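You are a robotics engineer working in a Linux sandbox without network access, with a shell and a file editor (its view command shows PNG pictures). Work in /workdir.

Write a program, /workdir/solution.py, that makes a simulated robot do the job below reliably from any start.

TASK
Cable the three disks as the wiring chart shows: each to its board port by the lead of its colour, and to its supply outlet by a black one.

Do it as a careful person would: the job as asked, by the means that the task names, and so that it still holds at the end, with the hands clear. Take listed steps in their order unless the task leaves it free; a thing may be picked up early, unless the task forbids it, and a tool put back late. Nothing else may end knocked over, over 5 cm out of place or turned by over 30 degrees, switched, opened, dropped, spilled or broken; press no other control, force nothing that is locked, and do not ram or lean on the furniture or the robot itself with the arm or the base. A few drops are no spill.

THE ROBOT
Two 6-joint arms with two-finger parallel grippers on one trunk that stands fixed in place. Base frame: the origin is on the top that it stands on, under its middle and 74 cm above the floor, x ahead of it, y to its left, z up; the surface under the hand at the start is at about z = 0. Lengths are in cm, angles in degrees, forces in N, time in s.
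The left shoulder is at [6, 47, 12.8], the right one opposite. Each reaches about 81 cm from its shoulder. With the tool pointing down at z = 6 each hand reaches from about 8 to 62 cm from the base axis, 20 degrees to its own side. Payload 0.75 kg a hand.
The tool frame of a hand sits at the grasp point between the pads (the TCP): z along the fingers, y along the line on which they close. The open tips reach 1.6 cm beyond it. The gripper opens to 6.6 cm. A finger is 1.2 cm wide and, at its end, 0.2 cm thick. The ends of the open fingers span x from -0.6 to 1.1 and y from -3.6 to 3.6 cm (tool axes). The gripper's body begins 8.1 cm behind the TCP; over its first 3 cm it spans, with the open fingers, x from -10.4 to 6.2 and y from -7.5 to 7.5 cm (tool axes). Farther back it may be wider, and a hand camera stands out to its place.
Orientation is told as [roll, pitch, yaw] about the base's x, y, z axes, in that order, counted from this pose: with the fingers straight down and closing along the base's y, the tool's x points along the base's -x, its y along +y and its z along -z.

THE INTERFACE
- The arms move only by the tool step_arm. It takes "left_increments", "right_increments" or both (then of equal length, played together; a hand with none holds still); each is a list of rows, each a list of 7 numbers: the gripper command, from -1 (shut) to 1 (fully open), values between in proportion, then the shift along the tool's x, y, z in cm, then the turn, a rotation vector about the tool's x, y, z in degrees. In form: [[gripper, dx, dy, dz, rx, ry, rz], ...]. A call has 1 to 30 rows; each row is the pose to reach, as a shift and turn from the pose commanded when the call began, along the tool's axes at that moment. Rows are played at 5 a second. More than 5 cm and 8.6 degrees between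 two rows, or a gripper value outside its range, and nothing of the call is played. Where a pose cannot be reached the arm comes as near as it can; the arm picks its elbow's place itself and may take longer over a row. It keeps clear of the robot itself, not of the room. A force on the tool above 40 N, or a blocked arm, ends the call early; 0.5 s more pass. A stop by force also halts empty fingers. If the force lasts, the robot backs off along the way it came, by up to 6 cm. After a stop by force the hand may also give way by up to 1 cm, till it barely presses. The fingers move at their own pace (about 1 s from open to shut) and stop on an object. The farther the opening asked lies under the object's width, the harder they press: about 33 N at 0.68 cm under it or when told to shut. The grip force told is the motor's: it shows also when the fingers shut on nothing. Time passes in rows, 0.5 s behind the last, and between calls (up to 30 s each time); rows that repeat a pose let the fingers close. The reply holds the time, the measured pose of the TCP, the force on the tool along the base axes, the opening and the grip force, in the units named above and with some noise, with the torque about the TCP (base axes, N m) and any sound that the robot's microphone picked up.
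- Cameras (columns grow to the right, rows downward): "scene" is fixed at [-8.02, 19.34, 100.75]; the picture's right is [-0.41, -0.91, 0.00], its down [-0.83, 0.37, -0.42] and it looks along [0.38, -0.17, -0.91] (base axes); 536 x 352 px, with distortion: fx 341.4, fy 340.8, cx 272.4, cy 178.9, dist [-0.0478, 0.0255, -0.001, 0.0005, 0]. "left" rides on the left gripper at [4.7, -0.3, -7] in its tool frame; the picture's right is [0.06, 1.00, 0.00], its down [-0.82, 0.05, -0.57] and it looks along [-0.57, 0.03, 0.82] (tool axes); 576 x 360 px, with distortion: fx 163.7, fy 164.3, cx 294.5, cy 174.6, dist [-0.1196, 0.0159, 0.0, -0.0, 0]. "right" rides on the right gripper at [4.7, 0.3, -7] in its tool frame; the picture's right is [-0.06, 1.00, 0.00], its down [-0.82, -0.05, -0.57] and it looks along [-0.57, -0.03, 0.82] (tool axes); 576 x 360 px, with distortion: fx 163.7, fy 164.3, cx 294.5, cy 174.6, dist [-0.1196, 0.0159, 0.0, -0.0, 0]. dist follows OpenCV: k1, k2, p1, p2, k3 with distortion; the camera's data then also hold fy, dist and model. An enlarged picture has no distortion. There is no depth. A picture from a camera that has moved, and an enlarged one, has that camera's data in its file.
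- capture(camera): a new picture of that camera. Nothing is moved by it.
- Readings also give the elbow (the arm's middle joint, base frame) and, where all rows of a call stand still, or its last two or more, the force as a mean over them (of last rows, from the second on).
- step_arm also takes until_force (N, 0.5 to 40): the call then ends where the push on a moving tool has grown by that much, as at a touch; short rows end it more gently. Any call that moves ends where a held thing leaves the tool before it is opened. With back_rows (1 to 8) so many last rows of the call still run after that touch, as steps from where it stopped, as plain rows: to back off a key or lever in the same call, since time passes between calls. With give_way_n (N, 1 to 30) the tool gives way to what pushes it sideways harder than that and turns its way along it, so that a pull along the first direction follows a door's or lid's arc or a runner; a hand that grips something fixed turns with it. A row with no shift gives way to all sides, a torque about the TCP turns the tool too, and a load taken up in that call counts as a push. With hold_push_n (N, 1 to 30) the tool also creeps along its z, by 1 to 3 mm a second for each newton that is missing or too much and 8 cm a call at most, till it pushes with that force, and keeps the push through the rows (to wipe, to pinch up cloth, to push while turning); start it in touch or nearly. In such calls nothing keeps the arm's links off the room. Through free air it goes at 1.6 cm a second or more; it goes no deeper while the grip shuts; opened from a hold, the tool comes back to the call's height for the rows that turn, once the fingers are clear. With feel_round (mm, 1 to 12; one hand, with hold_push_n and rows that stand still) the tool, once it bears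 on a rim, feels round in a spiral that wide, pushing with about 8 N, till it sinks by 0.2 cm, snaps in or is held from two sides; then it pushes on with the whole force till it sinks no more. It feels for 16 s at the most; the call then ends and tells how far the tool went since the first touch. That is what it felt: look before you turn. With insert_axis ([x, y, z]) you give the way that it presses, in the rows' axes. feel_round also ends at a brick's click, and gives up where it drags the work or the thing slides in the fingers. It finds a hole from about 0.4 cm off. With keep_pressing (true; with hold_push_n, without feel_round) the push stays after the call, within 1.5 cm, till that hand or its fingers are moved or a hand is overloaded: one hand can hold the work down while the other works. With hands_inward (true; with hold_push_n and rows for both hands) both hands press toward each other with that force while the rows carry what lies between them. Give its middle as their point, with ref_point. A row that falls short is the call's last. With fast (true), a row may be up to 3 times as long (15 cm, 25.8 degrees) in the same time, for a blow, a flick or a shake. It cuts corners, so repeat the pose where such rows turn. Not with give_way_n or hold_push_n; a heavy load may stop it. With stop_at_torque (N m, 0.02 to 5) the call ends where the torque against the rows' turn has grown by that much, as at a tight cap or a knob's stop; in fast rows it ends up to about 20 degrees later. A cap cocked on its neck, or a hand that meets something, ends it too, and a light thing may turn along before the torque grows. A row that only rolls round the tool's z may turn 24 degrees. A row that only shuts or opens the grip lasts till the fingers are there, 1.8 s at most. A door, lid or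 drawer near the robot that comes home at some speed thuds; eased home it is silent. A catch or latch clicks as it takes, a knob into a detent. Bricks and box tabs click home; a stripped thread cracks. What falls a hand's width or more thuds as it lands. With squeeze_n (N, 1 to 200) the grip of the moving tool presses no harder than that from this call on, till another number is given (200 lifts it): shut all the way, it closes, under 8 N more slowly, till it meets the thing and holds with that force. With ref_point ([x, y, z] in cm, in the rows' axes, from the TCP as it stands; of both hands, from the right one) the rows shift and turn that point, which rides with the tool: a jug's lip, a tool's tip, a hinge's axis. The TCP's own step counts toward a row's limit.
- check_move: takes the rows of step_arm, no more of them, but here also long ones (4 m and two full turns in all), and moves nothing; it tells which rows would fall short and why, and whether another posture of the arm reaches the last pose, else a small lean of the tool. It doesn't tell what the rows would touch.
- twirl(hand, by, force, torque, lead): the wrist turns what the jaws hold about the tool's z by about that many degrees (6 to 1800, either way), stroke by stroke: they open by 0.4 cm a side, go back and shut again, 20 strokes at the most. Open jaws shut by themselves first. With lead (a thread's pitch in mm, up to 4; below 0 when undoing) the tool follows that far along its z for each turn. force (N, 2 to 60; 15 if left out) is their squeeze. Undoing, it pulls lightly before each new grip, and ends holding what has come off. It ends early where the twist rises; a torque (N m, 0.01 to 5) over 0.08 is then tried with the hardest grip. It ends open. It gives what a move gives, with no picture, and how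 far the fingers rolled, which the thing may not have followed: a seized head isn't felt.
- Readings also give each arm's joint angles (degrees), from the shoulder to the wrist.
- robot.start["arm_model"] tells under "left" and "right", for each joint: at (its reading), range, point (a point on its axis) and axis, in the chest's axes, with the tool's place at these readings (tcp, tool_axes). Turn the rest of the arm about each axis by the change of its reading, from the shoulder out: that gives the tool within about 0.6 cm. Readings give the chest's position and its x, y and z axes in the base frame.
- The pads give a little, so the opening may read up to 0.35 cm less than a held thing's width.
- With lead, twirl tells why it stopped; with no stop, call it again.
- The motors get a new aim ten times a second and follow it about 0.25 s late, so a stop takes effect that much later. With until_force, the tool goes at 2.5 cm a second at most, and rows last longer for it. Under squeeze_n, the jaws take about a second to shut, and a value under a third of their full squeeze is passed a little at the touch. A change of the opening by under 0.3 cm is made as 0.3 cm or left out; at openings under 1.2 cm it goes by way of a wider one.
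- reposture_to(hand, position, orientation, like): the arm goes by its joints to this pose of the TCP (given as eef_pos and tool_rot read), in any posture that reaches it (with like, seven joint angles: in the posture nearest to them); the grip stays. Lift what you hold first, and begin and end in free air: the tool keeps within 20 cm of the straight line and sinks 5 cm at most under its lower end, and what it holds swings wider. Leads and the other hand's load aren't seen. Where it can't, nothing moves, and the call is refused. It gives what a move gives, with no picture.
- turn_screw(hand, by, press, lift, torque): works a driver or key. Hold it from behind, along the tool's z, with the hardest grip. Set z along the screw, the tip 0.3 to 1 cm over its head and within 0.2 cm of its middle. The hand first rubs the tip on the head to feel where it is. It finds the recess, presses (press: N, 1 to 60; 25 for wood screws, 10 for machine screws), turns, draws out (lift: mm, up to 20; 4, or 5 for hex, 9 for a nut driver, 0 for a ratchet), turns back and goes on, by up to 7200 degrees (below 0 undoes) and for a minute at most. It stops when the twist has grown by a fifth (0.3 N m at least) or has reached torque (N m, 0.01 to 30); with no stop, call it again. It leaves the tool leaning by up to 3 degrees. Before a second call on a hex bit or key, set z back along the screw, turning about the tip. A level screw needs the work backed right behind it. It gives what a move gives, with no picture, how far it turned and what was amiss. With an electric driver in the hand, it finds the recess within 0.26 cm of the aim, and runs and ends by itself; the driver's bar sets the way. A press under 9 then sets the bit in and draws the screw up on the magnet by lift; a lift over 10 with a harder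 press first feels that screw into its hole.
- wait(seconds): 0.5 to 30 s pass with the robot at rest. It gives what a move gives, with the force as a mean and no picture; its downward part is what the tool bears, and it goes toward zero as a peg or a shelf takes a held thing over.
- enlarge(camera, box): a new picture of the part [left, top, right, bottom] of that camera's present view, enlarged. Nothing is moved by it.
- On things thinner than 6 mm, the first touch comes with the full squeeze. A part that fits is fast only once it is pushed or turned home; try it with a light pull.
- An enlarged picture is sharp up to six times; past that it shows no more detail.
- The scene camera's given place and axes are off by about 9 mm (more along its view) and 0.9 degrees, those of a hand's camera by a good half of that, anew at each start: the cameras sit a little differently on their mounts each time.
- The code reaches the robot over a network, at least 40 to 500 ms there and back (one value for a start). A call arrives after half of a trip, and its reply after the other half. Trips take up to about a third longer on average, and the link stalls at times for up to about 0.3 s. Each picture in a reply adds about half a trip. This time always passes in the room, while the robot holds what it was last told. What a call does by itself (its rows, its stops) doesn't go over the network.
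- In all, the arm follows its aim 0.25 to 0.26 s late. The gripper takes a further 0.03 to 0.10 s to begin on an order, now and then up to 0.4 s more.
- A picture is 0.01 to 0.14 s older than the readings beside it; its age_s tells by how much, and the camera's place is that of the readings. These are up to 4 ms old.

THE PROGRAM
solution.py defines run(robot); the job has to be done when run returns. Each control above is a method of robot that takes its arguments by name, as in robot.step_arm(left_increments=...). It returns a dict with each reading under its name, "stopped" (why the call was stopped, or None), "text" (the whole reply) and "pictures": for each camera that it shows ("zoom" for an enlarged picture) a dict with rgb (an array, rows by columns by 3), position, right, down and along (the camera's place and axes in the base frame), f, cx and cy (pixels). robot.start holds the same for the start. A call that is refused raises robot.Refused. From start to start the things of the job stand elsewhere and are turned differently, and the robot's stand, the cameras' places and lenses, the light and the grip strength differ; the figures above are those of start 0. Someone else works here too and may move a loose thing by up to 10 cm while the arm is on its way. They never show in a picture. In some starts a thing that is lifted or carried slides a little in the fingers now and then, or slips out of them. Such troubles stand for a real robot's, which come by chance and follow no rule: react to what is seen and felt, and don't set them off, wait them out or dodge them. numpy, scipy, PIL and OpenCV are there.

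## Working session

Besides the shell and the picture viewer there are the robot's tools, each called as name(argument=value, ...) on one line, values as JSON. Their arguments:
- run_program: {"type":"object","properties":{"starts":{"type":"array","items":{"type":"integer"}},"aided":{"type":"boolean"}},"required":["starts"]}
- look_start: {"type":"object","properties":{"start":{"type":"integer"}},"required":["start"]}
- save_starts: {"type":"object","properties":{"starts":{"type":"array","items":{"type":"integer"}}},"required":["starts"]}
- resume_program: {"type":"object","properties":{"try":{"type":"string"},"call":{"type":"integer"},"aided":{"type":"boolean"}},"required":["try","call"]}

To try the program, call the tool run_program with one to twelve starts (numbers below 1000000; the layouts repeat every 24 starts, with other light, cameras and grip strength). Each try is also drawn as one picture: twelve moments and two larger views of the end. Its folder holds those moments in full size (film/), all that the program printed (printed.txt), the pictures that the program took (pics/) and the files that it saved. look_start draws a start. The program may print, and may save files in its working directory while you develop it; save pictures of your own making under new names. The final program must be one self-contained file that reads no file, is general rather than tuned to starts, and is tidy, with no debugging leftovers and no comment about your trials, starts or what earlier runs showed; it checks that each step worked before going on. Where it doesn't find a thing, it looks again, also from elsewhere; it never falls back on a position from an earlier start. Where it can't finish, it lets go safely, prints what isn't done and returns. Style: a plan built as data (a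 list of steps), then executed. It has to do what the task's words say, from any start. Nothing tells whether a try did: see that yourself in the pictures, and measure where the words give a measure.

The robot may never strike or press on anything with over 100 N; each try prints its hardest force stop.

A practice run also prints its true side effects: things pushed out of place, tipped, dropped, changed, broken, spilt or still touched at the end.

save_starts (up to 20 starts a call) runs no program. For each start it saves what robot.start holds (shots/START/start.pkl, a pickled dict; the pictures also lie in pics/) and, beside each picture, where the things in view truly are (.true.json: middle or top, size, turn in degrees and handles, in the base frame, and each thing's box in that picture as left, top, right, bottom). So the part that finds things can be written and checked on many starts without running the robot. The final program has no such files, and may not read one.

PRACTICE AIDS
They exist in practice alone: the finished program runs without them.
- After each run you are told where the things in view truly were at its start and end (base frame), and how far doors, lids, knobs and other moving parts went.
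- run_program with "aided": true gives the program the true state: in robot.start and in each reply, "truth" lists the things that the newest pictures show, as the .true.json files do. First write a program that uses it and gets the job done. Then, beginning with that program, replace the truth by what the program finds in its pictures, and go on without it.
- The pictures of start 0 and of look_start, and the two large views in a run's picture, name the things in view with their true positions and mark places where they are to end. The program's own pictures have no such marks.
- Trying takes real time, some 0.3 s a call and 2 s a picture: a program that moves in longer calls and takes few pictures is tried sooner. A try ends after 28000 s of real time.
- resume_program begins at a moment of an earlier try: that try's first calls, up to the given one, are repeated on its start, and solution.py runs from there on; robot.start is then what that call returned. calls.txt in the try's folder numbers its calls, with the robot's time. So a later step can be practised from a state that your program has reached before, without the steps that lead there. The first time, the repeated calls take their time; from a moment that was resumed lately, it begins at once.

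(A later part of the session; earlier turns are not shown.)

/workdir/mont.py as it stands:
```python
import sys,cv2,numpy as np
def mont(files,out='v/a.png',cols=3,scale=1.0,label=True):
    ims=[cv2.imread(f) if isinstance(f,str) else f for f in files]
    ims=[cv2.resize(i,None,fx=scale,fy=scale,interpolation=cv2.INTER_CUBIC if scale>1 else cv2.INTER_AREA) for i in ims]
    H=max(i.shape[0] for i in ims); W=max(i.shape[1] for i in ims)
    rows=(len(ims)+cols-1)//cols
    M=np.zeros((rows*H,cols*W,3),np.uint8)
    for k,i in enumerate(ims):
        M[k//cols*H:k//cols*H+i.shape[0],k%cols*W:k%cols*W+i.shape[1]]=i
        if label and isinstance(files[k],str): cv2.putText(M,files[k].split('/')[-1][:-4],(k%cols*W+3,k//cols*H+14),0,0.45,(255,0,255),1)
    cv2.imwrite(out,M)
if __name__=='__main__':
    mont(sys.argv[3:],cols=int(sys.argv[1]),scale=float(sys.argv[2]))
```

```bash
cd /workdir && cat src/70_lead.py src/75_taking.py | cut -c1-200 | tail -n +421; cat src/90_plan.py src/95_job.py
```

```text
            found.append((merit - abs(turn) / 40 - abs(y - 6) / 30 - z / 15, (holds, upright(point, azimuth))))
    return room.best_first(found)


def dangle(body, lead, end, choices):
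    """Take the hand with this end to one of choices, pairs of its joint angles and of the pose that the other end gets."""
    reached = body.travel(*({end.arm: angles} for angles, _ in choices[:5]))[end.arm]
    lead.other(end).become("hanging", None, next(place for angles, place in choices if angles is reached))
    note("meeting", middle_of(lead.other(end).place), yaw_of(lead.other(end).place) / DEG, reached / DEG)
    body.wait(2)


def hold_high(body, end):
    """Hold a lead so high that it comes off any cable that it may have come to rest on."""
    arm, x = end.arm, apply(body.room.tray, (-17, 0, 0))[0]
    postures = (holding_up(end, np.array([x, -arm.chain.sign * y, z]), outward(arm) + turn * DEG)
                for z, y, turn in itertools.product((27, 23), (8, 16), (0, -40, 40)))
    body.travel(*[{arm: angles} for angles in postures if angles is not None][:3])


def hang(body, lead, end):
    """Hold one end up so that the other hangs still before the other hand."""
    rest(body, body.other(end.arm))
    if end.plug[2, 2] < -0.5:
        body.travel(*({end.arm: angles} for angles in dangling(body, end)))
    if lead.failures[take]:
        attempt(hold_high, body, end)
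    dangle(body, lead, end, meeting_places(body, end))


def find_hanging(body, end, arm):
    """Find a plug that hangs, from views with plain table behind it."""
    room, middle, azimuth = body.room, middle_of(end.place), yaw_of(end.place) + math.pi
    views, pictures, best = [], [], (0.0, None)
    for turn, pitch in itertools.product(range(-80, 81, 20), (0, 12, 25, 38, 50)):
        hand = arm.watching(middle, azimuth + turn * DEG, pitch * DEG, 23)
        angles, eye = body.free_posture(arm, [hand], 0.0), (hand @ arm.mount)[:3, 3]
        if angles is not None:
            backdrop = room.backdrop(eye, middle) if end.colour == "black" else 9
            views.append((min(backdrop, 9) - abs(turn) / 20 - abs(pitch - 36) / 15, (angles, unit(eye - middle))))
    for angles, direction in room.best_first(views):
        if len(pictures) == 6 or best[0] > 0.4:
            break
        if all(direction @ unit(picture.camera[:3, 3] - middle) < math.cos(24 * DEG) for picture in pictures):
            half = 5 if len(pictures) < 3 else 8
            body.travel({arm: angles})
            pictures.append(body.look(arm, cube(middle, half)))
            space = grid(middle, [1.6 * half] * 3, half / 15)
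            space = space[(space[:, 2] > 3) & (apply(inverse(room.tray), space)[:, 0] < -5)]
            for earlier in pictures[-3:-1]:
                found = hanging_plug([earlier, pictures[-1]], end.colour, end.kind, end.place, space)
                note("hanging", found[0], middle_of(found[1]) - middle, found[1][:3, 2], wrap(yaw_of(found[1]) - azimuth, math.pi) / DEG)
                best = max(best, found, key=lambda fit: fit[0])
            pictures[-1].e.update(hung=best[1], guess=end.place, colour=end.colour, hkind=end.kind.name)
    if best[0] < 0.27:
        raise Trouble("the hanging plug is nowhere to be seen")
    return max(best[1], best[1] @ HALF_TURN, key=lambda place: access(body, arm, place) + place[:3, 0] @ end.place[:3, 0])


def access(body, arm, place):
    """How well a hand gets at a plug that hangs: above 0 where it does."""
    room, path = body.room, approach(arm, place @ GRIP)
    if path is None:
        return -9
    return min(room.clearance({arm: path}).min() - 1.5, room.apart({arm: path}).min() - 1.5, ease(path) + 1.6)


def find_in_reach(body, lead, end, arm):
    """Hang a plug before a hand and find it; if it faces an awkward way, turn it."""
    upper = lead.other(end)
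    hang(body, lead, upper)
    for _ in range(3):
        place, found = find_hanging(body, end, arm), []
        if access(body, arm, place) > 0:
            return place
        rest(body, arm)
        for turn, point in itertools.product(range(-75, 76, 15), grid(middle_of(end.place) + UP, (0, 5, 3), 5)):
            about = pose(point, rot_z(turn * DEG)) @ pose(-middle_of(place))
            for angles in upper.arm.postures(about @ upper.arm.hand_at(upper.arm.aim))[:1]:
                merit = 3 * access(body, arm, about @ place) + ease(angles) - np.abs(angles - upper.arm.aim).sum() / 3
                found.append((merit, (angles, about @ place)))
        dangle(body, lead, upper, body.room.best_first(found))
    raise Trouble(f"the {arm.side} arm can't get at the hanging plug")


def one_over_other(body, lead, upper):
    """Hold this end of a lead nose up, and the other one nose down a little over where it would hang."""
    room, lower, found = body.room, lead.other(upper), []
    for (angles, place), height in itertools.product(meeting_places(body, upper)[:12], (3, 6, 10, 14)):
        for posture in lower.arm.postures(raised(place, height) @ GRIP)[:1]:
            margin = room.margins({upper.arm: angles[None], lower.arm: posture[None]}).min()
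            found.append((min(margin, 1) - height / 5 + ease(posture) + ease(angles), {upper.arm: angles, lower.arm: posture}))
    body.travel(*room.best_first(found)[:4])


def ways_to_turn(room, lead, end):
    """Joint angles, best first, before and after a half turn of a hand that points at the other end of its lead."""
    arm, target, found = end.arm, lead.other(end).anchor({})[0], []
    for pitch, turn, distance in itertools.product((50, 65, 35), (0, -20, 20, -40, 40), (12, 10)):
        hand = backed(pose(target, pointing(turn * DEG - outward(arm), pitch * DEG)), distance)
        for before in arm.postures(hand @ HALF_TURN)[:1]:
            for after in arm.postures(hand, before):
                margins = room.margins({arm: np.linspace(before, after, 9)})
                if margins[:2].min() > -1.2:
                    found.append((min(margins.min(), 1) - abs(turn) / 60 - np.abs(after).sum() / 9, (before, after)))
    return room.best_first(found)


def turn_over(body, lead, end):
    """Turn a plug from nose up to nose down so that no cable winds round the fingers; if need be, where there is more room."""
    if not ways_to_turn(body.room, lead, end):
        note("elsewhere")
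        one_over_other(body, lead, end)
    ways = ways_to_turn(body.room, lead, end)
    if not ways:
        raise Trouble(f"the {end.arm.side} arm can't turn its plug over")
    for angles in ways[0]:
        body.travel({end.arm: angles})


def take(body, lead, end, arm):
    """Take a plug that hangs from the other hand by the whole lead."""
    place = find_in_reach(body, lead, end, arm)
    arm.opening = end.kind.width + 2.6
    place = close_in(body, arm, end, place, GRIP, at_rest)
    end.become("held", arm, squared(inverse(arm.hand) @ place))
    check_hold(body, end)


def handing_postures(body, lead, end, arm, grip):
    """Joint angles, best first, in which a hand offers its plug to the other one.

    The hand at the cable's side is above the plug, so that the cable doesn't get to lie on it."""
    room, giver, other, found = body.room, end.arm, lead.other(end), []
    roll = HALF_TURN if end.place[2, 0] + grip[0, 2] > 0 else np.eye(4)
    if other.state == "seated":
        places = itertools.product((-2, -6, -10), other.socket[1, 3] + np.arange(-12, 13, 6), (17, 22, 27))
    else:
        places = itertools.product((-17, -22), np.arange(-12, 13, 6) - room.tray[1, 3], (34, 39))
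    for place, turn, tilt in itertools.product(places, range(-75, 76, 25), (-15, 10, 35, 60, 85)):
        azimuth = turn * DEG + outward(giver if end.state == "pinched" else arm)
        plug = pose(apply(room.tray, place), lying(azimuth) @ rot_y(tilt * DEG)) @ roll
        gives, takes = giver.postures(plug @ inverse(end.place)), arm.postures(plug @ grip)
        if gives and takes and all(each.track([backed(each.hand_at(angles), 6)], angles) is not None
                                   for each, angles in ((giver, gives[0]), (arm, takes[0]))):
            goals = {giver: gives[0], arm: takes[0]}
            margin = min(room.clearance(goals)[0] - 2.5, room.clearance(goals, True)[0], lead.slack({giver: gives[0][None]}).min())
            backdrop = room.backdrop((plug @ grip @ arm.mount)[:3, 3], middle_of(plug))
            merit = ease(gives[0]) + ease(takes[0]) + 2 * min(margin, 2) + min(backdrop, 6) / 3
            found.append((merit - np.abs(gives[0] - giver.aim).sum() / 6, gives[0]))
    return room.best_first(found)


def second_grip(end, state):
    """The grip with which a hand takes a plug next to the fingers that have it."""
    backs = -apply(inverse(end.place), [(-0.55, 0, TIP), (0.55, 0, TIP)])[:, 2]
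    if state == "pinched":
        return gripping(165 * DEG, 0.0, True, np.clip(backs.min() - 0.38, 0.5, 1.5))
    return gripping(end.best_slant, back=np.clip(backs.max() + 0.7, 1.95, 2.5))


def hand_over(body, lead, end, arm, state):
    """Take a plug out of the other hand's fingers, which then let go."""
    giver = end.arm
    rest(body, arm)
    attempt(check_hold, body, end)
    if (end.place @ second_grip(end, state))[2, 2] > math.cos(102 * DEG):
        end.place = end.place @ HALF_TURN
    body.travel(*({giver: angles} for angles in handing_postures(body, lead, end, arm, second_grip(end, state))[:5]))
    check_hold(body, end)
    note("handing", middle_of(end.plug), end.plug[:3, 2], giver.aim / DEG)
    if (end.place @ second_grip(end, state))[2, 2] > 0:
        raise Trouble("the plug has swivelled in the fingers")
    arm.opening = end.kind.width + 1.6
    place = close_in(body, arm, end, end.plug, second_grip(end, state), in_other_hand)
    note("against giver", difference(end.plug, place) / U6, arm.width)
    if 0.12 < arm.width - end.kind.width < 0.5:  # shut on the other hand's fingertips
        body.grip(arm, end.kind.width + 1.6)
        body.nudge(arm, shifted(arm.hand, place[:3, 2] * (0.35 if state == "pinched" else -0.35)), speed=0.4)
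        body.grip(arm, 0)
        note("again", difference(place @ second_grip(end, state), arm.hand) / U6, arm.width)
    check_grip(arm, end.kind, state)
    end.become(state, arm, squared(inverse(arm.hand) @ place))
    withdraw(body, giver, end.kind.width + 1.6, 8)
    rest(body, giver)
    check_hold(body, end)


def straighten(body, lead, end):
    """Draw a plug away from the other one till the cable is straight, for it keeps its bends."""
    arm, chord = end.arm, (end.anchor({}) - lead.other(end).anchor({}))[0]
    note("straighten", chord, end.plug[:3, 2], lead.other(end).plug[:3, 2])
    body.glide(arm, shifted(arm.hand_at(arm.aim), unit(chord) * (CABLE - 2 * STUB) - chord), speed=1.2)
    note("straight", arm.force, lead.other(end).arm.force)
    snapshot(body)


def let_go(body, lead, end, arm):
    """Let go of one end, so that it hangs from the other hand or from the other end's socket."""
    keeper = lead.other(end)
    if keeper.arm:
        one_over_other(body, lead, keeper)
        attempt(straighten, body, lead, end)
    end.become("hanging" if keeper.arm else "loose")
    withdraw(body, arm, OPEN if keeper.arm else end.kind.width + 1.5)
    rest(body, arm)


# ---------------------------------------------------------------- the plan

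Step = collections.namedtuple("Step", "action end arm details", defaults=((),))
# Ways to grip a plug on the table: the fingers' slant, and whether the camera is turned toward the cable.
TABLE_GRIPS = ((50, False), (58, False), (68, False), (46, False), (75, False), (90, False), (90, True), (112, True), (130, True))


def room_on_table(room, arm, path, opening):
    """By how much an open hand that goes along path keeps clear of the things on the table."""
    centres, radii = spheres(arm, path, opening)
    return (room.distances(centres, True) - radii).min() if (centres[..., 2] - radii).min() > -0.4 else -1.0


def ways_to_pick(body, lead):
    """The steps that pick up one of the plugs seen, each with its cost. A plug gripped askew turns on the table."""
    room = body.room
    for plug, arm, (slant, turned), skew in itertools.product(body.plugs, body.arms, TABLE_GRIPS, (0, 16, -16)):
        square = gripping(slant * DEG, plug.kind.thickness / 2 - 0.07 - 0.52 * abs(math.cos(slant * DEG)), turned, 2.2)
        grip = pose(PADS, rot((skew * DEG, 0, 0))) @ pose(-PADS) @ square
        path = approach(arm, plug.place @ grip)
        if path is None or arm.track([raised(plug.place @ grip, 5)], path[-1]) is None:
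            continue
        margin = room_on_table(room, arm, path, plug.kind.width + 1.4)
        cost = 5 + abs(slant - 50) / 40 + abs(skew) / 10 - ease(path) - min(margin, 3) / 2 - 3 * min(plug.score, 0.6)
        cost += 50 * np.clip(plug.crowding - 0.11, 0, 0.25)
        for end in lead.ends:
            if end.kind is plug.kind and margin > 0.5:
                usable = slant == 50 or (slant < 70 and way_in(room, arm, end, inverse(square)) is not None)
                yield room.vaguely(cost), Step(pick, end, arm, (plug, grip, "held" if usable else "lifted"))


def ways_to_drag(body, lead):
    """The steps, best first, that draw a lead into the open by one of the handles seen."""
    room, found = body.room, []
    for (point, azimuth, opening), arm, turn, pitch in itertools.product(body.handles, body.arms, (0, math.pi), (0, 30 * DEG)):
        hand = backed(pose((*point[:2], 0.6 * math.sin(pitch)), pointing(azimuth + turn, pitch)), TIP)
        path = approach(arm, hand)
        if path is None or room_on_table(room, arm, path, opening) < 0.5:
            continue
        for shift in (12 * heading(k * 45 * DEG) for k in range(8)):
            goal = point + shift
            merit = min(room.distances(goal), goal[0] - TABLE_EDGE - 3, 42 - np.linalg.norm(goal - room.tray[:3, 3]), 14)
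            found.append(((merit - min(room.distances(point), 8) / 2) / 2 - pitch, (path[-1], arm, hand, shift, opening)))
    for angles, arm, hand, shift, opening in room.best_first(found):
        way = arm.track([raised(hand, 3), raised(shifted(hand, shift), 3)], angles)
        if way is not None and room_on_table(room, arm, way, opening) > 0.5:
            yield Step(drag, lead.ends[0], arm, (hand, shift, opening))


def cheapest_steps(body, lead):
    """The cheapest list of steps that gets both ends of a lead from where they are into their sockets.

    There may be none."""
    paths = {(arm, end): path for end in lead.ends for arm, path in ways_in(body, end).items()}

    def moves(states):
        """Each step that can come next, with its cost and the new states of the ends that it changes."""
        free = [arm for arm in body.arms if all(arm is not holder for _, holder in states.values())]
        if all(state == "lying" for state, _ in states.values()):
            for cost, step in ways_to_pick(body, lead):
                yield cost, step, {step.end: (step.details[2], step.arm), lead.other(step.end): ("hanging", None)}
        for end, (state, arm) in states.items():
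            other = states[lead.other(end)][0]
            for taker in free:
                if state == "hanging":
                    yield 2, Step(take, end, taker), {end: ("held", taker)}
                if state == "pinched":
                    yield 2, Step(hand_over, end, taker, ("held",)), {end: ("held", taker)}
                if state == "held" or (state == "lifted" and end.arm is arm and abs(end.slant) < 95 * DEG):
                    yield 3, Step(hand_over, end, taker, ("pinched",)), {end: ("pinched", taker)}
                if state == "seated" and other == "loose" and paths[taker, end] is not None:
                    yield (2 - 3 * ease(paths[taker, end]), Step(unplug, end, taker),
                           {end: ("held", taker), lead.other(end): ("hanging", None)})
            if arm and other in ("held", "lifted", "pinched"):
                yield 7, Step(let_go, end, arm), {end: ("hanging", None)}
            if arm and other == "seated":
                yield 12, Step(let_go, end, arm), {end: ("loose", None)}
            if state == "held" and other in ("held", "pinched", "seated") and paths[arm, end] is not None:
                cost = 1 - 3 * ease(paths[arm, end]) + 6 * (other != "seated" and end is lead.ends[1])
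                yield cost, Step(plug_in, end, arm), {end: ("seated", None)}

    open_plans, visited = [(0.0, {end: (end.state, end.arm) for end in lead.ends}, [])], []
    while open_plans:
        open_plans.sort(key=lambda plan: -plan[0])
        total, states, steps = open_plans.pop()
        if all(state == "seated" for state, _ in states.values()):
            return steps
        if states not in visited:
            visited.append(states)
            open_plans += [(total + cost + 0.7 * lead.failures[step[:3]] ** 2, {**states, **changes}, steps + [step])
                           for cost, step, changes in moves(states)]
    return []


def plan_lead(body, lead):
    """The next steps for a lead. One that can't be picked off the table where it lies is drawn elsewhere."""
    steps = cheapest_steps(body, lead)
    if lead.lying and (not steps or lead.failures[pick] > 1):
        lead.failures[pick] = 0
        steps = list(itertools.islice(ways_to_drag(body, lead), 1)) or steps
    if not steps:
        raise Trouble("there is no way to fit it")
    return steps


# ---------------------------------------------------------------- the job

TRIES, PATIENCE = 9, 3000  # tries at one lead in a round; seconds after which nothing is tried again
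# Disks and kinds of lead, in the order in which standing cables are least in the hands' way.
ORDER = ((2, "data"), (3, "data"), (3, "power"), (2, "power"), (1, "power"), (1, "data"))


def free_hand(body, arm):
    """Open a hand that has nothing to hold, and take it out of the way."""
    if arm.opening < OPEN:
        attempt(withdraw, body, arm, max(arm.opening, arm.width + 1.0))
    attempt(rest, body, arm)


def take_stock(body, lead):
    """Find out what the hands still hold after a trouble. A plug that is felt but not seen is given up the third time."""
    body.wait(1)
    for end in lead.ends:
        if end.arm and not attempt(check_hold, body, end):
            lead.failures[end] += 1
            if lead.failures[end] > 2 or not attempt(check_grip, end.arm, end.kind, end.state):
                lead.failures[end] = 0
                end.become("hanging")
        elif end.state == "held" and not well_held(end):
            end.state = "lifted"
    lead.settle()
    for arm in body.arms:
        if all(end.arm is not arm for end in lead.ends):
            free_hand(body, arm)
    attempt(check_tray, body)
    for end in lead.ends:
        if lead.other(end).state == "hanging" and end.plug[2, 3] > DISK_TOP and body.room.distances(
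                end.anchor({})[0] * (1, 1, 0) + 5 * UP, True) < 3:
            attempt(draw_clear, body, end.arm)


def put_down(body, lead):
    """Lay down whatever the hands hold of a lead; one that hangs free is laid out along the table."""
    for end in lead.ends:
        arm = end.arm
        if arm and lead.other(end).state != "hanging":
            attempt(let_go, body, lead, end, arm)
        elif arm and attempt(body.travel, *({arm: angles} for angles in dangling(body, end))):
            hand = arm.hand_at(arm.aim)
            sides = sorted(np.arange(-24, 25, 6), key=lambda y: abs(abs(y - hand[1, 3]) - 20))
            attempt(carry, body, arm, ([pose((hand[0, 3], y, z), hand[:3, :3])] for z in (6, 10, 15) for y in sides))
        if end.arm:
            end.become("hanging")
            free_hand(body, arm)
    lead.settle()


def fit_lead(body, key):
    """Get both ends of a lead into their sockets, planning anew after each trouble.

    Where one step fails again and again, the lead is laid down and begun afresh."""
    room, lead = body.room, body.leads[key]
    room.lead, room.wiring = lead, [box for other in body.leads.values() if other.fitted for box in other.arch()]
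    for room.doubt in range(TRIES):
        if lead.fitted or (body.time > PATIENCE and lead.failures):
            break
        step = Step(scan_table, None, None)
        try:
            if lead.lying:
                scan_table(body, lead.colour, (0, 0, 35, -35)[room.doubt % 4])
            for step in plan_lead(body, lead):
                note(step.action.__name__.upper(), step.arm.side, step.end.name, len(LOG), clock()); TAG[0] = step.action.__name__
                step.action(body, lead, step.end, step.arm, *step.details)
                snapshot(body)
        except Trouble as trouble:
            print(f"{lead.name}: {trouble}")
            snapshot(body, True)
            lead.failures.update([step[:3], step.action])
            take_stock(body, lead)
            if lead.failures[step[:3]] % 4 == 0 and all(end.state != "seated" for end in lead.ends):
                put_down(body, lead)
    put_down(body, lead)
    room.lead, room.doubt = None, 0


def inspect(body):
    """Look at each plug that was put in, to see that it is still home. One that isn't counts as loose again.

    For each plug that was heard to pop out unasked, one that looks doubtful does so too."""
    room, ends, doubts = body.room, body.seated(), collections.defaultdict(list)
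    if body.heard == body.inspected:
        return
    TAG[0] = "inspect"
    rest(body, *body.arms)
    check_tray(body)
    for arm in body.arms:
        rest(body, body.other(arm))
        own = sorted((end for end in ends if (end.socket[1, 3] > 0) == (arm is body.left)), key=lambda end: tuple(end.socket[:2, 3]))
        for turn, end in itertools.product((15, 35, -10, 50), own):
            azimuth = yaw_of(room.tray) + arm.chain.sign * turn * DEG
            if min(doubts[end], default=1) > 0.15 and watch(body, arm, middle_of(end.place), azimuth, 52 * DEG, 22, (0, -10, 10)):
                doubts[end].append(standing_out(body, arm, end, room.tray @ end.socket))
                note("INSPECT", end.name, len(LOG), doubts[end][-1])
    popped = len(ends) - body.heard["snap"] + body.heard["pop"]
    for rank, end in enumerate(sorted(ends, key=lambda end: -min(doubts[end], default=0))):
        if min(doubts[end], default=0) > (0.15 if rank < popped else 0.58):
            print(f"The plug has come out of {end.name}.")
            end.become("loose")
    for lead in body.leads.values():
        lead.settle()
    body.heard["pop"] = body.heard["snap"] - len(body.seated())
    body.inspected = body.heard.copy()


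def survey(body):
    """Find the tray, correct the arms' models and read the chart."""
    rest(body, *body.arms)
    locate_tray(body)
    for arm in (body.right, body.left):
        learn_arm(body, arm)
    check_tray(body)
    body.leads = leads_for(body.room, study_chart(body))


def clear_hands(body):
    for arm in body.arms:
        free_hand(body, arm)


ROUND = [*((fit_lead, key) for key in ORDER), (inspect,)]  # later rounds do only what is left to do
JOB = [(survey,), *ROUND, *ROUND, *ROUND, (clear_hands,)]


def run(robot):
    body = Body(robot)
    for action, *arguments in JOB:
        if not any(attempt(action, body, *arguments) for _ in range(3)) and not body.leads:
            print("No lead is fitted.")
            return
    for lead in body.leads.values():
        if not lead.fitted:
            print(f"Not done: {lead.name}.")
```

```bash
cd /workdir && cat src/80_plugging.py src/55_room.py | cut -c1-200
```

```text
# ---------------------------------------------------------------- plugging in

FORCES = (4, 13, 21, 28, 34, 40)  # newtons
# Where a nose is set down on a socket, try after try; y counts away from the socket next to it.
SPOTS = ((0, 0), (-0.1, 0), (0, 0.9), (0.1, 0), (-0.35, 0.6), (0.35, 0.6), (0, -0.08), (-0.35, -0.3), (0, 0.08))
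PLAY = np.array([0.35, 0.7, 0.4, 0.5, 0.6, 0.4]) * DEG  # a joint that has turned so far has taken up its friction
RIM = 0.56  # a plug on a socket's rim stands out by about this much


def way_in(room, arm, end, place):
    """Joint angles from above a socket down to where a plug at this place in the hand is home, or None."""
    hand = room.tray @ end.socket @ inverse(place)
    paths = (straight_to(arm, hand, raised(hand, height)) for height in (13, 9, 5.7))
    path = next((path for path in paths if path is not None), None)
    return path if path is not None and room.clearance({arm: path[-1]}, opening=3.0)[0] > 0.1 else None


def ways_in(body, end):
    """Choose the slant of the fingers for an end. Returns each arm's way to the socket with it, or None."""
    for end.best_slant in SLANT - np.arange(0, 29, 7) * DEG:
        paths = {arm: way_in(body.room, arm, end, inverse(gripping(end.best_slant))) for arm in body.arms}
        spare = (way_in(body.room, arm, end, inverse(gripping(end.best_slant + 5 * DEG))) for arm in body.arms)
        if any(path is not None for path in spare):
            break
    return paths


def well_held(end):
    """Whether a plug sits in the fingers so that it can be pushed home."""
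    tip = apply(inverse(end.place), (0, 0, TIP))
    return -1.1 < tip[0] < 0.6 and -LENGTH < tip[2] < -NOSE - 0.5 and 15 * DEG < end.slant < 78 * DEG


def waiting_postures(room, lead, end, arm, path):
    """Joint angles, best first, in which a hand keeps its end of a lead to the side while the other
    arm goes along path, so that the cable hangs short and ahead of that arm's hand."""
    waiter, anchor, found = end.arm, lead.other(end).anchor({arm: path[-1]})[0], []
    for x, y, z, turn, pitch in itertools.product((4, 1, -2), (12, 15, 18), (4, 8, 12, 15), (0, 35, 70),
                                                  (85, 60) if end.state == "pinched" else (50, 70)):
        point = anchor + room.tray[:3, :3] @ (x, -waiter.chain.sign * y, z)
        R = pointing(waiter.chain.sign * (90 - turn) * DEG, pitch * DEG)
        for angles in waiter.postures(pose(point - R @ apply(end.place, (0, 0, -LENGTH - STUB)), R))[:1]:
            paths = {arm: path[[0, -1]], waiter: np.array([angles] * 2)}
            margin = min(room.apart(paths).min() - 2.5, room.clearance({waiter: angles})[0] - 2, lead.slack(paths).min())
            if margin > -1:
                merit = 3 * min(margin, 0.7) + min(room.clearance({waiter: angles}, True)[0], 1) / 1.5 + ease(angles)
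                merit += min(x, 1) / 3 + math.hypot(y, z - 6) / 4
                found.append((merit - np.abs(angles - waiter.aim).sum() / 3, angles))
    return room.best_first(found)


def carry_between(body, lead, choices):
    """Take both hands to one of choices by stages, so that the cable between them forms no loop that could catch on a hand."""
    for part in (1 / 4, 1 / 3, 1 / 2) * bool(choices):
        stage = lead.stage(choices[0], part)
        now, then, last = body.room.margins({arm: np.array([arm.aim, stage[arm], choices[0][arm]]) for arm in stage}).T
        in_range = all(arm.within(angles) for arm, angles in stage.items())
        note("stage", in_range, then)
        if in_range and (then > np.minimum(np.minimum(now, last), 0) - 0.8).all() and body.travel(stage, *choices) is not stage:
            return
    body.travel(*choices)


def sight_socket(body, arm, end, plug):
    """The pose that a plug would have when home, as the hand's camera tells it.

    Edges that run side by side can be mistaken for each other, so the fit is begun from several places."""
    def fit(shift):
        return fit_shape(TRAY, [(picture, picture.camera)], tray @ pose(shift), np.array([0.3] * 3 + [0.6 * DEG] * 3), TRAY_REACHES)

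    tray = body.room.tray
    picture = body.look(arm, apply(tray @ end.socket, cube((-3, 0, 0), (3, 9, 4))))
    picture.cover(around(plug, (0.6, end.kind.width / 2 + 0.1, 1.6)))
    seen, share = fit((0, 0, 0))
    others = [fit((k, y, k)) for y in (0, -0.25, 0.25, -0.5, 0.5) for k in (0, -0.16, 0.16)]
    for other, better in others + [refit_tray(picture, tray, 0.5, DEG)]:
        if better > share + 0.08:
            seen, share = other, better
    picture.e.update(tray=seen)
    note("socket", share, difference(tray @ end.socket, seen @ end.socket) / U6)
    if share < 0.35:
        raise Trouble(f"{end.name} can't be seen")
    return seen @ end.socket


def line_up(body, arm, end):
    """Look at a plug just over its socket, and at that. Returns the pose that it will have when home."""
    body.nudge(arm, raised(body.room.tray @ end.socket, RIM + 1.3) @ inverse(end.place))
    check_hold(body, end)
    if not well_held(end):
        raise Trouble("the plug has slid in the fingers")
    return sight_socket(body, arm, end, end.plug)


def set_down(body, arm, end, socket):
    """Lower a plug's nose onto a socket.

    The joints come from the same side each time, so the hand misses alike, which is made up for."""
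    def angles_for(plug):
        return reach(arm, inverse(arm.miss) @ plug @ inverse(end.place))

    over = raised(socket, RIM + 0.55)
    side = np.where(angles_for(over) - angles_for(socket) > -0.02 * DEG, PLAY, -PLAY)
    for _ in range(4):
        high, hand = angles_for(over), arm.hand_at(arm.aim)
        start = reach(arm, raised(hand, max(arm.hand_at(high)[2, 3] - hand[2, 3], 0)))
        body.play({arm: [start] + [high + side * k for k in (1, 1, 0.6, 0.25, 0)]}, hold=1)
        arm.miss = arm.hand @ inverse(arm.hand_at(arm.aim))
        note("err", difference(over, end.plug) / U6)
        if np.linalg.norm(difference(over, end.plug)[:2]) < 0.04:
            break
    body.play({arm: np.linspace(arm.aim, angles_for(raised(socket, RIM - 0.25)), 4)[1:]})


def press(body, arm, end, force):
    """Push a plug down with a force, the hand keeping its place."""
    body.play({arm: [arm.aim]}, 3, arm.strain_for(end.place[:3, 3], -UP * force))


def slide_in(body, arm, end, socket):
    """Slide a nose along a socket's rim to the middle, which pushes aside a cable that lies there."""
    for most in (1.2, 0.25, 0.25, 0.2, 0.15, 0.15, 0.15):
        shift = np.clip(socket[:3, 3] - end.plug[:3, 3], -most, most) * (1, 1, 0)
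        if np.linalg.norm(shift) < 0.12 or end.plug[2, 3] < socket[2, 3]:
            return
        goal = reach(arm, shifted(arm.hand_at(arm.aim), shift))
        body.play({arm: np.linspace(arm.aim, goal, 3 + round(6 * most))[1:]}, 1, arm.strain)
        note("slide", difference(socket, end.plug) / U6, arm.force)


def push(body, arm, end, socket, spot):
    """Push a plug harder and harder, unless it stands on the rim or has slid off. Tells whether it has snapped home."""
    snaps, before = body.heard["snap"], -math.inf
    set_down(body, arm, end, socket @ pose(spot))
    for force in FORCES:
        stopped = not attempt(press, body, arm, end, force)
        note("push", force, difference(socket, end.plug) / U6, arm.force)
        x, y, depth = difference(socket, end.plug)[:3]
        if stopped or body.heard["snap"] > snaps or not min(before, -RIM) + 0.04 < depth < 0.8 - math.hypot(x, y):
            break
        if force == FORCES[0] and math.hypot(x, y) > 0.25:
            slide_in(body, arm, end, socket)
        before = depth
    return body.heard["snap"] > snaps


def draw_out(body, arm, end, socket):
    """Pull a plug up, harder and harder, till it is clear of its socket."""
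    out = -difference(socket, end.plug)[2]
    body.glide(arm, raised(arm.hand_at(arm.aim), max(RIM + 0.6 - out, 0.5)), speed=0.6)
    for force in (8, 16, 24, 31):
        note("pull", force, difference(socket, end.plug) / U6, arm.force)
        if -difference(socket, end.plug)[2] > RIM + 0.15:
            return
        press(body, arm, end, -force)
    if -difference(socket, end.plug)[2] < RIM + 0.15:
        raise Trouble(f"the plug doesn't come out of {end.name}")


def standing_out(body, arm, end, socket):
    """By how much a plug stands out of its socket, as the hand's camera sees it. Where that can't be
    measured, the less it shows there the more it is taken to stand out."""
    picture, kind = body.look(arm, around(socket, (0.6, 3.2, 3.2))), end.kind.sunk()
    place, share = refit_plug(picture, end.colour, kind, end.plug, HELD_SPREAD, 0.6)
    picture.cover(around(place, (0.6, kind.width / 2 + 0.1, 1.5)))
    tray, seen = fit_shape(TRAY, [(picture, picture.camera)], socket @ inverse(end.socket),
                           np.array([0.3] * 3 + [0.3 * DEG] * 3), (14, *TRAY_REACHES))
    eye, shoulder = apply(inverse(tray @ end.socket), [picture.camera[:3, 3], apply(place, (kind.thickness / 2, 0, -NOSE))])
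    shoulder += (eye - shoulder) * (kind.thickness / 2 - shoulder[0]) / (eye - shoulder)[0]
    picture.e.update(tray=tray, socket=end.socket, given=socket)
    note("stands out", share, seen, shoulder + (0, 0, NOSE), difference(end.plug, place) / U6, difference(socket, tray @ end.socket)[:3])
    face = picture.project(apply(tray @ end.socket, grid((kind.thickness / 2, 0, -1.9), (0, 0.6, 0.8), 0.1)))
    if end.colour != "black" and sample(colour_masks(picture)[end.colour], face[None]).mean() < 0.1:
        share = min(share, 0.45)
    out = -shoulder[2] - NOSE
    return out if share > 0.5 and abs(shoulder[1]) < 0.2 and out > -0.32 else 0.9 - 0.8 * share


def insert(body, arm, end):
    """Try spot after spot on a socket till the plug snaps home. Returns its pose then."""
    for x, y in SPOTS:
        socket = line_up(body, arm, end)
        note("spot", (x, y))
        if push(body, arm, end, socket, (x, -y if end.kind is WIDE else y, 0)):
            attempt(press, body, arm, end, 1)
            return socket
        draw_out(body, arm, end, socket)
    raise Trouble(f"the plug doesn't go into {end.name}")


def plug_in(body, lead, end, arm):
    """Put a plug into its socket and let go; the other hand follows if it has the other end."""
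    room, other = body.room, lead.other(end)
    path = way_in(room, arm, end, end.place)
    if path is None:
        end.state = "lifted"
        raise Trouble(f"the {arm.side} arm can't reach {end.name}")
    if other.arm:
        for each in lead.ends:
            if each.state == "held" and each.plug[2, 2] > 0.3:
                turn_over(body, lead, each)
        path = way_in(room, arm, end, end.place)
        carry_between(body, lead, [{arm: path[0], other.arm: angles} for angles in waiting_postures(room, lead, other, arm, path)[:5]])
    else:
        body.travel({arm: path[0]})
    note("above", [(each.state, apply(inverse(room.tray), each.anchor({})[0])) for each in lead.ends])
    check_tray(body)
    end.become("seated", None, insert(body, arm, end))
    room.wiring += lead.arch() * lead.fitted
    withdraw(body, arm, end.kind.width + 0.6, *((4, 11) if end is lead.ends[0] else (8, 3)))
    rest(body, arm)


def unplug(body, lead, end, arm):
    """Pull a plug out of its socket again and lift it, so that the other end hangs from it.

    The hand comes down from above, so that the cable doesn't get to lie on it."""
    room, grip = body.room, gripping(end.best_slant)
    rest(body, body.other(arm))
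    arm.opening = end.kind.width + 1.0
    path = way_in(room, arm, end, inverse(backed(grip, 3)))
    if path is None:
        raise Trouble(f"the {arm.side} arm can't reach {end.name}")
    body.travel({arm: path[0]})
    check_tray(body)
    body.nudge(arm, backed(room.tray @ end.socket @ grip, 3))
    place = sight_socket(body, arm, end, end.place)
    for distance in (1.5, 0.5, 0):
        body.nudge(arm, backed(place @ grip, distance), speed=0.6)
    body.grip(arm, 0)
    check_grip(arm, end.kind, "held")
    end.become("held", arm, inverse(arm.hand) @ place)
    if not attempt(draw_out, body, arm, end, place) and body.heard["snap"] - body.heard["pop"] > len(body.seated()):
        end.become("seated", None, place)
        raise Trouble(f"the plug is still in {end.name}")
    lead.other(end).become("hanging")
    draw_clear(body, arm)
    check_hold(body, end)


# ---------------------------------------------------------------- free space

# Boxes that the arms keep out of: in the tray's frame, and in the base frame while that is unknown.
ON_TRAY = [PLATE[:5] + (BOARD[5],), HEAT_SINK, SUPPLY, (8.1, 9.7, -14.3, 14.3, 0, 12.0)]
BEHIND_TRAY = [(14.5, 60, -35, 28, 0, 14), (19, 60, -35, 28, 0, 24), (24, 60, -35, 28, 0, 36)]
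UNKNOWN = [(12, 80, -45, 25, 0, 13), (45, 80, -45, 25, 0, 24), (50, 80, -45, 25, 0, 36)]
POLE = (np.zeros(3), np.array([-23.3, 0, 60]), 5.0)
TABLE_EDGE = -5.0


def hand_spheres(opening):
    """Spheres (x, y, z, radius) in the tool's axes that together stand for the hand."""
    y = opening / 2
    half = [(x, y + out, z, r) for width, out, z, r in (
        (0.4, 0.1, 1.4, 0.2), (0.9, 0.4, -0.2, 0.4), (1.4, 0.8, -2.2, 0.7), (2.0, 1.3, -4.8, 1.0))
        for x in (-width, width)]
    half += [(x, y, z, 0.8) for y in (1.4, 4.2, 6.9) for x, z in ((-1.6, -7.9), (1.6, -7.9), (-2.4, -9.3), (2.4, -9.3))]
    half += [(-10.9, 1.1, -11.0, 1.1), (-7.8, 1.1, -12.2, 1.4), (-10.4, 1.1, -13.4, 1.3), (0, 1, -13, 4), (0, 1, -18, 4)]
    return np.array(half + [(x, -y, z, r) for x, y, z, r in half] + [(5.1, 0, -8.1, 1.1)])


def spheres(arm, angles, opening=None):
    """The centres of the spheres that stand for an arm, for rows of joint angles, and their radii.

    The hand is taken as it is, or as empty if an opening is given."""
    elbow, wrist, tcp, R = arm.chain.links(angles)
    hand = hand_spheres(opening) if opening else np.vstack([hand_spheres(max(arm.width, arm.opening)), (*arm.load, 0.3)])
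    t = np.linspace(0.2, 1, 5)[:, None]
    centres = [tcp[:, None] + apply(arm.bend, hand[:, :3]) @ R.transpose(0, 2, 1),
               elbow[:, None] + t * (wrist - elbow)[:, None],
               arm.chain.shoulder + t * (elbow - arm.chain.shoulder)[:, None]]
    return np.concatenate(centres, 1), np.r_[hand[:, 3], [4.2] * 10]


def box_distances(boxes, points):
    boxes = np.asarray(boxes, float)
    beyond = np.maximum(boxes[:, 0::2] - points[..., None, :], points[..., None, :] - boxes[:, 1::2])
    return (np.linalg.norm(np.maximum(beyond, 0), axis=-1) + np.minimum(beyond.max(-1), 0)).min(-1)


class Room:
    """Tells how far the arms are from the furniture and from each other, and finds ways for them."""

    def __init__(self, arms):
        self.arms, self.tray, self.chart, self.wiring, self.lead = arms, None, None, [], None
        self.feet, self.posts = ([(x - r, x + r, y - r, y + r, 0, top) for r, top in sizes for x, y, _ in (
            arm.chain.shoulder for arm in arms)] for sizes in ([(9, 2)], [(6, 17), (3, 90)]))
        self.random, self.doubt = np.random.default_rng(0), 0

    def vaguely(self, value):
        """A cost or merit, blurred after troubles so that other choices get their turn."""
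        return self.random.normal(value, 0.3 * min(self.doubt, 3))

    def best_first(self, options):
        """What follows the merit in each option, by falling merit."""
        return [option[1] for option in sorted(options, key=lambda option: self.vaguely(-option[0]))]

    def distances(self, points, wiring=False):
        """From points to the nearest thing that stands on the table."""
        foot, top, radius = POLE
        along = np.clip((points - foot) @ unit(top - foot), 0, None)
        pole = np.linalg.norm(points - foot - along[..., None] * unit(top - foot), axis=-1) - radius
        things = [(np.eye(4), self.feet + UNKNOWN * (self.tray is None))]
        if self.tray is not None:
            things.append((self.tray, ON_TRAY + self.wiring * wiring + BEHIND_TRAY * (self.chart is None)))
        if self.chart is not None:
            things += [(self.chart, [STAND]), (self.chart @ CARD, [SHEET])]
        return np.min([pole] + [box_distances(boxes, apply(inverse(place), points)) for place, boxes in things], axis=0)

    def backdrop(self, eye, point):
        """By how much the line of sight misses dark things beyond a point."""
        ray = unit(point - eye)
        line = point + np.linspace(0.1, 1, 10)[:, None] * ray * point[2] / max(-ray[2], point[2] / 60)
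        feet = np.array([arm.chain.shoulder for arm in self.arms]) * (1, 1, 0.5)
        return min(self.distances(line).min(), np.linalg.norm(line[:, None] - feet, axis=2).min() - 12,
                   line[-1, 0] - TABLE_EDGE + line[-1, 2])

    def clearance(self, paths, wiring=False, opening=None):
        """The least gap to the table and the things on it at each row of paths, a dict of rows of
        joint angles for the arms that move."""
        gaps = []
        for arm, rows in paths.items():
            centres, radii = spheres(arm, np.atleast_2d(rows), opening)
            gaps += [(np.minimum(self.distances(centres, wiring), centres[..., 2]) - radii).min(1),
                     (box_distances(self.posts, centres[:, :-10]) - radii[:-10]).min(1)]
        return np.min(gaps, axis=0)

    def apart(self, paths):
        """The least gap between the arms at each row of paths."""
        (a, ra), (b, rb) = (spheres(arm, np.atleast_2d(paths.get(arm, arm.aim))) for arm in self.arms)
        square = (a * a).sum(2)[:, :, None] + (b * b).sum(2)[:, None] - 2 * a @ b.transpose(0, 2, 1)
        return (np.sqrt(np.maximum(square, 0)) - ra[:, None] - rb).min((1, 2))

    def margins(self, paths):
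        """By how much the arms are clear of things, each other and the wiring, and the lead in hand is at ease."""
        clear = self.clearance(paths) - 2.5
        return np.vstack([clear, self.apart(paths) - 2.5, self.clearance(paths, True) if self.wiring else clear,
                          self.lead.slack(paths) if self.lead else clear])

    def way(self, goals):
        """Corners of a free way to goals, a dict of joint angles; None if there is none.

        Random trees grow from both ends till they meet. Near its ends a way needs no more room than
        there is. A wrist may be straight only in passing."""
        arms, weights = list(goals), np.tile([45, 45, 35, 14, 20, 10], len(goals))
        start, end, low, high = (np.concatenate(rows) * weights for rows in zip(*(
            (arm.aim, goals[arm], JOINT_LOW + JOINT_MARGIN + arm.offsets, JOINT_HIGH - JOINT_MARGIN + arm.offsets)
            for arm in arms)))

        def split(rows):
            return dict(zip(arms, np.split(np.array(rows) / weights, len(arms), axis=1)))

        def free_part(a, b):
            """The rows on the line from a to b up to the first that isn't free, and whether that is all of them."""
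            rows = np.linspace(a, b, int(np.linalg.norm(b - a) / 1.5) + 2)
            away = np.linalg.norm(rows[:, None] - [start, end], axis=2)
            free = (self.margins(split(rows)) > np.minimum((ends[:, None] + 0.08 * away).min(2), 0) - 0.3).all(0)
            for arm, angles in split(rows).items():
                turns = np.abs(angles[-1] - angles[0])
                free &= (np.abs(angles[:, 4] - arm.offsets[4]) > STRAIGHT_WRIST) | (turns[4] >= 0.5 * turns.max())
            return (rows, True) if free.all() else (rows[:free.argmin()], False)

        def grow(tree, target, reach):
            """Extend the branch that ends nearest to target. Returns it, and whether it has got there."""
            branch = tree[np.linalg.norm([branch[-1] for branch in tree] - target, axis=1).argmin()]
            rows, whole = free_part(branch[-1], branch[-1] + (target - branch[-1]) * min(
                1, reach / (np.linalg.norm(target - branch[-1]) + 1e-9)))
            if whole or len(rows) > 2:
                branch = branch + [rows[-1 if whole else -2]]
                tree.append(branch)
            return branch, whole

        def shortened(corners):
            for _ in range(60 * (len(corners) > 2)):
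                at = np.sort(self.random.uniform(-0.3, len(corners) - 0.7, 2).clip(0, len(corners) - 1))
                a, b = rows_at(at, corners)
                if math.ceil(at[1]) - math.floor(at[0]) > 1 and free_part(a, b)[1]:
                    corners = corners[:math.ceil(at[0])] + [a, b] + corners[math.floor(at[1]) + 1:]
            return split(corners)

        ends, trees = self.margins(split([start, end])), ([[start]], [[end]])
        if ends[:2, 1].min() < -2.5:
            return None
        if free_part(start, end)[1]:
            return split([start, end])
        for turn in range(1200):
            target = start + (end - start) * self.random.uniform() + self.random.normal(0, min(5 + turn / 12, 30), len(start))
            branch, _ = grow(trees[turn % 2], np.clip(target, low, high), 20)
            other, met = grow(trees[1 - turn % 2], branch[-1], math.inf)
            if met:
                return shortened((branch + other[-2::-1])[::-1 if turn % 2 else 1])
        return None
```

```bash
cd /workdir && cat sp.py pv.py nt.sh build.sh; ls runs/041_start243 runs/041_start261
```

```text
import cv2,glob,sys
from mont import mont
ims=[]
for a in sys.argv[2:]:
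    n,ts=a.split(':'); fs=sorted(glob.glob(f'runs/{sys.argv[1]}_start{n}/snap_*.jpg'))
    for t in map(int,ts.split(',')):
        f=min(fs,key=lambda f:abs(int(f.split('snap_')[1][:4])-t))
        im=((cv2.imread(f)/255.)**0.6*255).astype('uint8'); cv2.putText(im,n+':'+f.split('snap_')[1][:-4],(3,14),0,0.5,(255,0,255),1); ims.append(im)
mont(ims,cols=3)
from dev import *
import os
# pv.py run start:id,id start:id ...   (id = LOG count as in notes, i.e. 1-based)
ims=[]; K={'data':DATA,'wide':WIDE,'thick':THICK}; sc=float(os.environ.get("SC",0.7))
for a in sys.argv[2:]:
    n,ids=a.split(':'); o=pickle.load(open(f'runs/{sys.argv[1]}_start{n}/log.pkl','rb'))
    for i in map(int,ids.split(',')):
        e=o['log'][i-1]; e['data']['rgb']=cv2.imdecode(e['data']['png'],1); p=Picture(e['data'],e['camera'])
        items=([(K[e['kind']],inverse(p.camera)@e['place'])] if 'kind' in e else [])+([(TRAY,inverse(p.camera)@e['tray'])] if 'tray' in e else [])
        ims.append(lab(cv2.resize(overlay(p,items,1.0,0.6),None,fx=sc,fy=sc,interpolation=cv2.INTER_AREA),f"{n}:{i} {e['tag']} {e['side'][0]}"))
mont(ims,cols=int(os.environ.get("COLS",4)))
#!/bin/sh
# nt.sh DIR from to [pattern-to-drop]
awk -F/ -v a=$2 -v b=$3 '$1>=a && $1<=b' /workdir/runs/$1/notes.txt | grep -v -E "${4:-TRUTH|err |push }" | sed -E 's/ +/ /g; s/\[ /[/g; s/t=[0-9]+ real=[0-9]+ cpu=[0-9]+//; s/the //g' | cut -c1-${5:-150}
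#!/bin/sh
# build.sh [experiment.py]: concatenates the sources (and an experiment that overrides run) to solution.py
cd /workdir; cat src/[0-9][0-9]_*.py "$@" > solution.py; python3 -m py_compile solution.py
runs/041_start243:
calls.txt
film
film.png
log.pkl
notes.txt
pics
printed.txt
snap_0197_let_go.jpg
solution.py

runs/041_start261:
calls.txt
film
film.png
log.pkl
notes.txt
pics
printed.txt
snap_0229_let_go.jpg
solution.py
```

```bash
cd /workdir && export OMP_NUM_THREADS=1 && python3 sp.py 041 243:197 261:229 258:206,295 257:268 240:204 && cp v/a.png v/b.png && python3 pv.py 041 243:29,30,34,35 261:33,34,35,37 258:32,33,38,39
```

```text
(no output)
```

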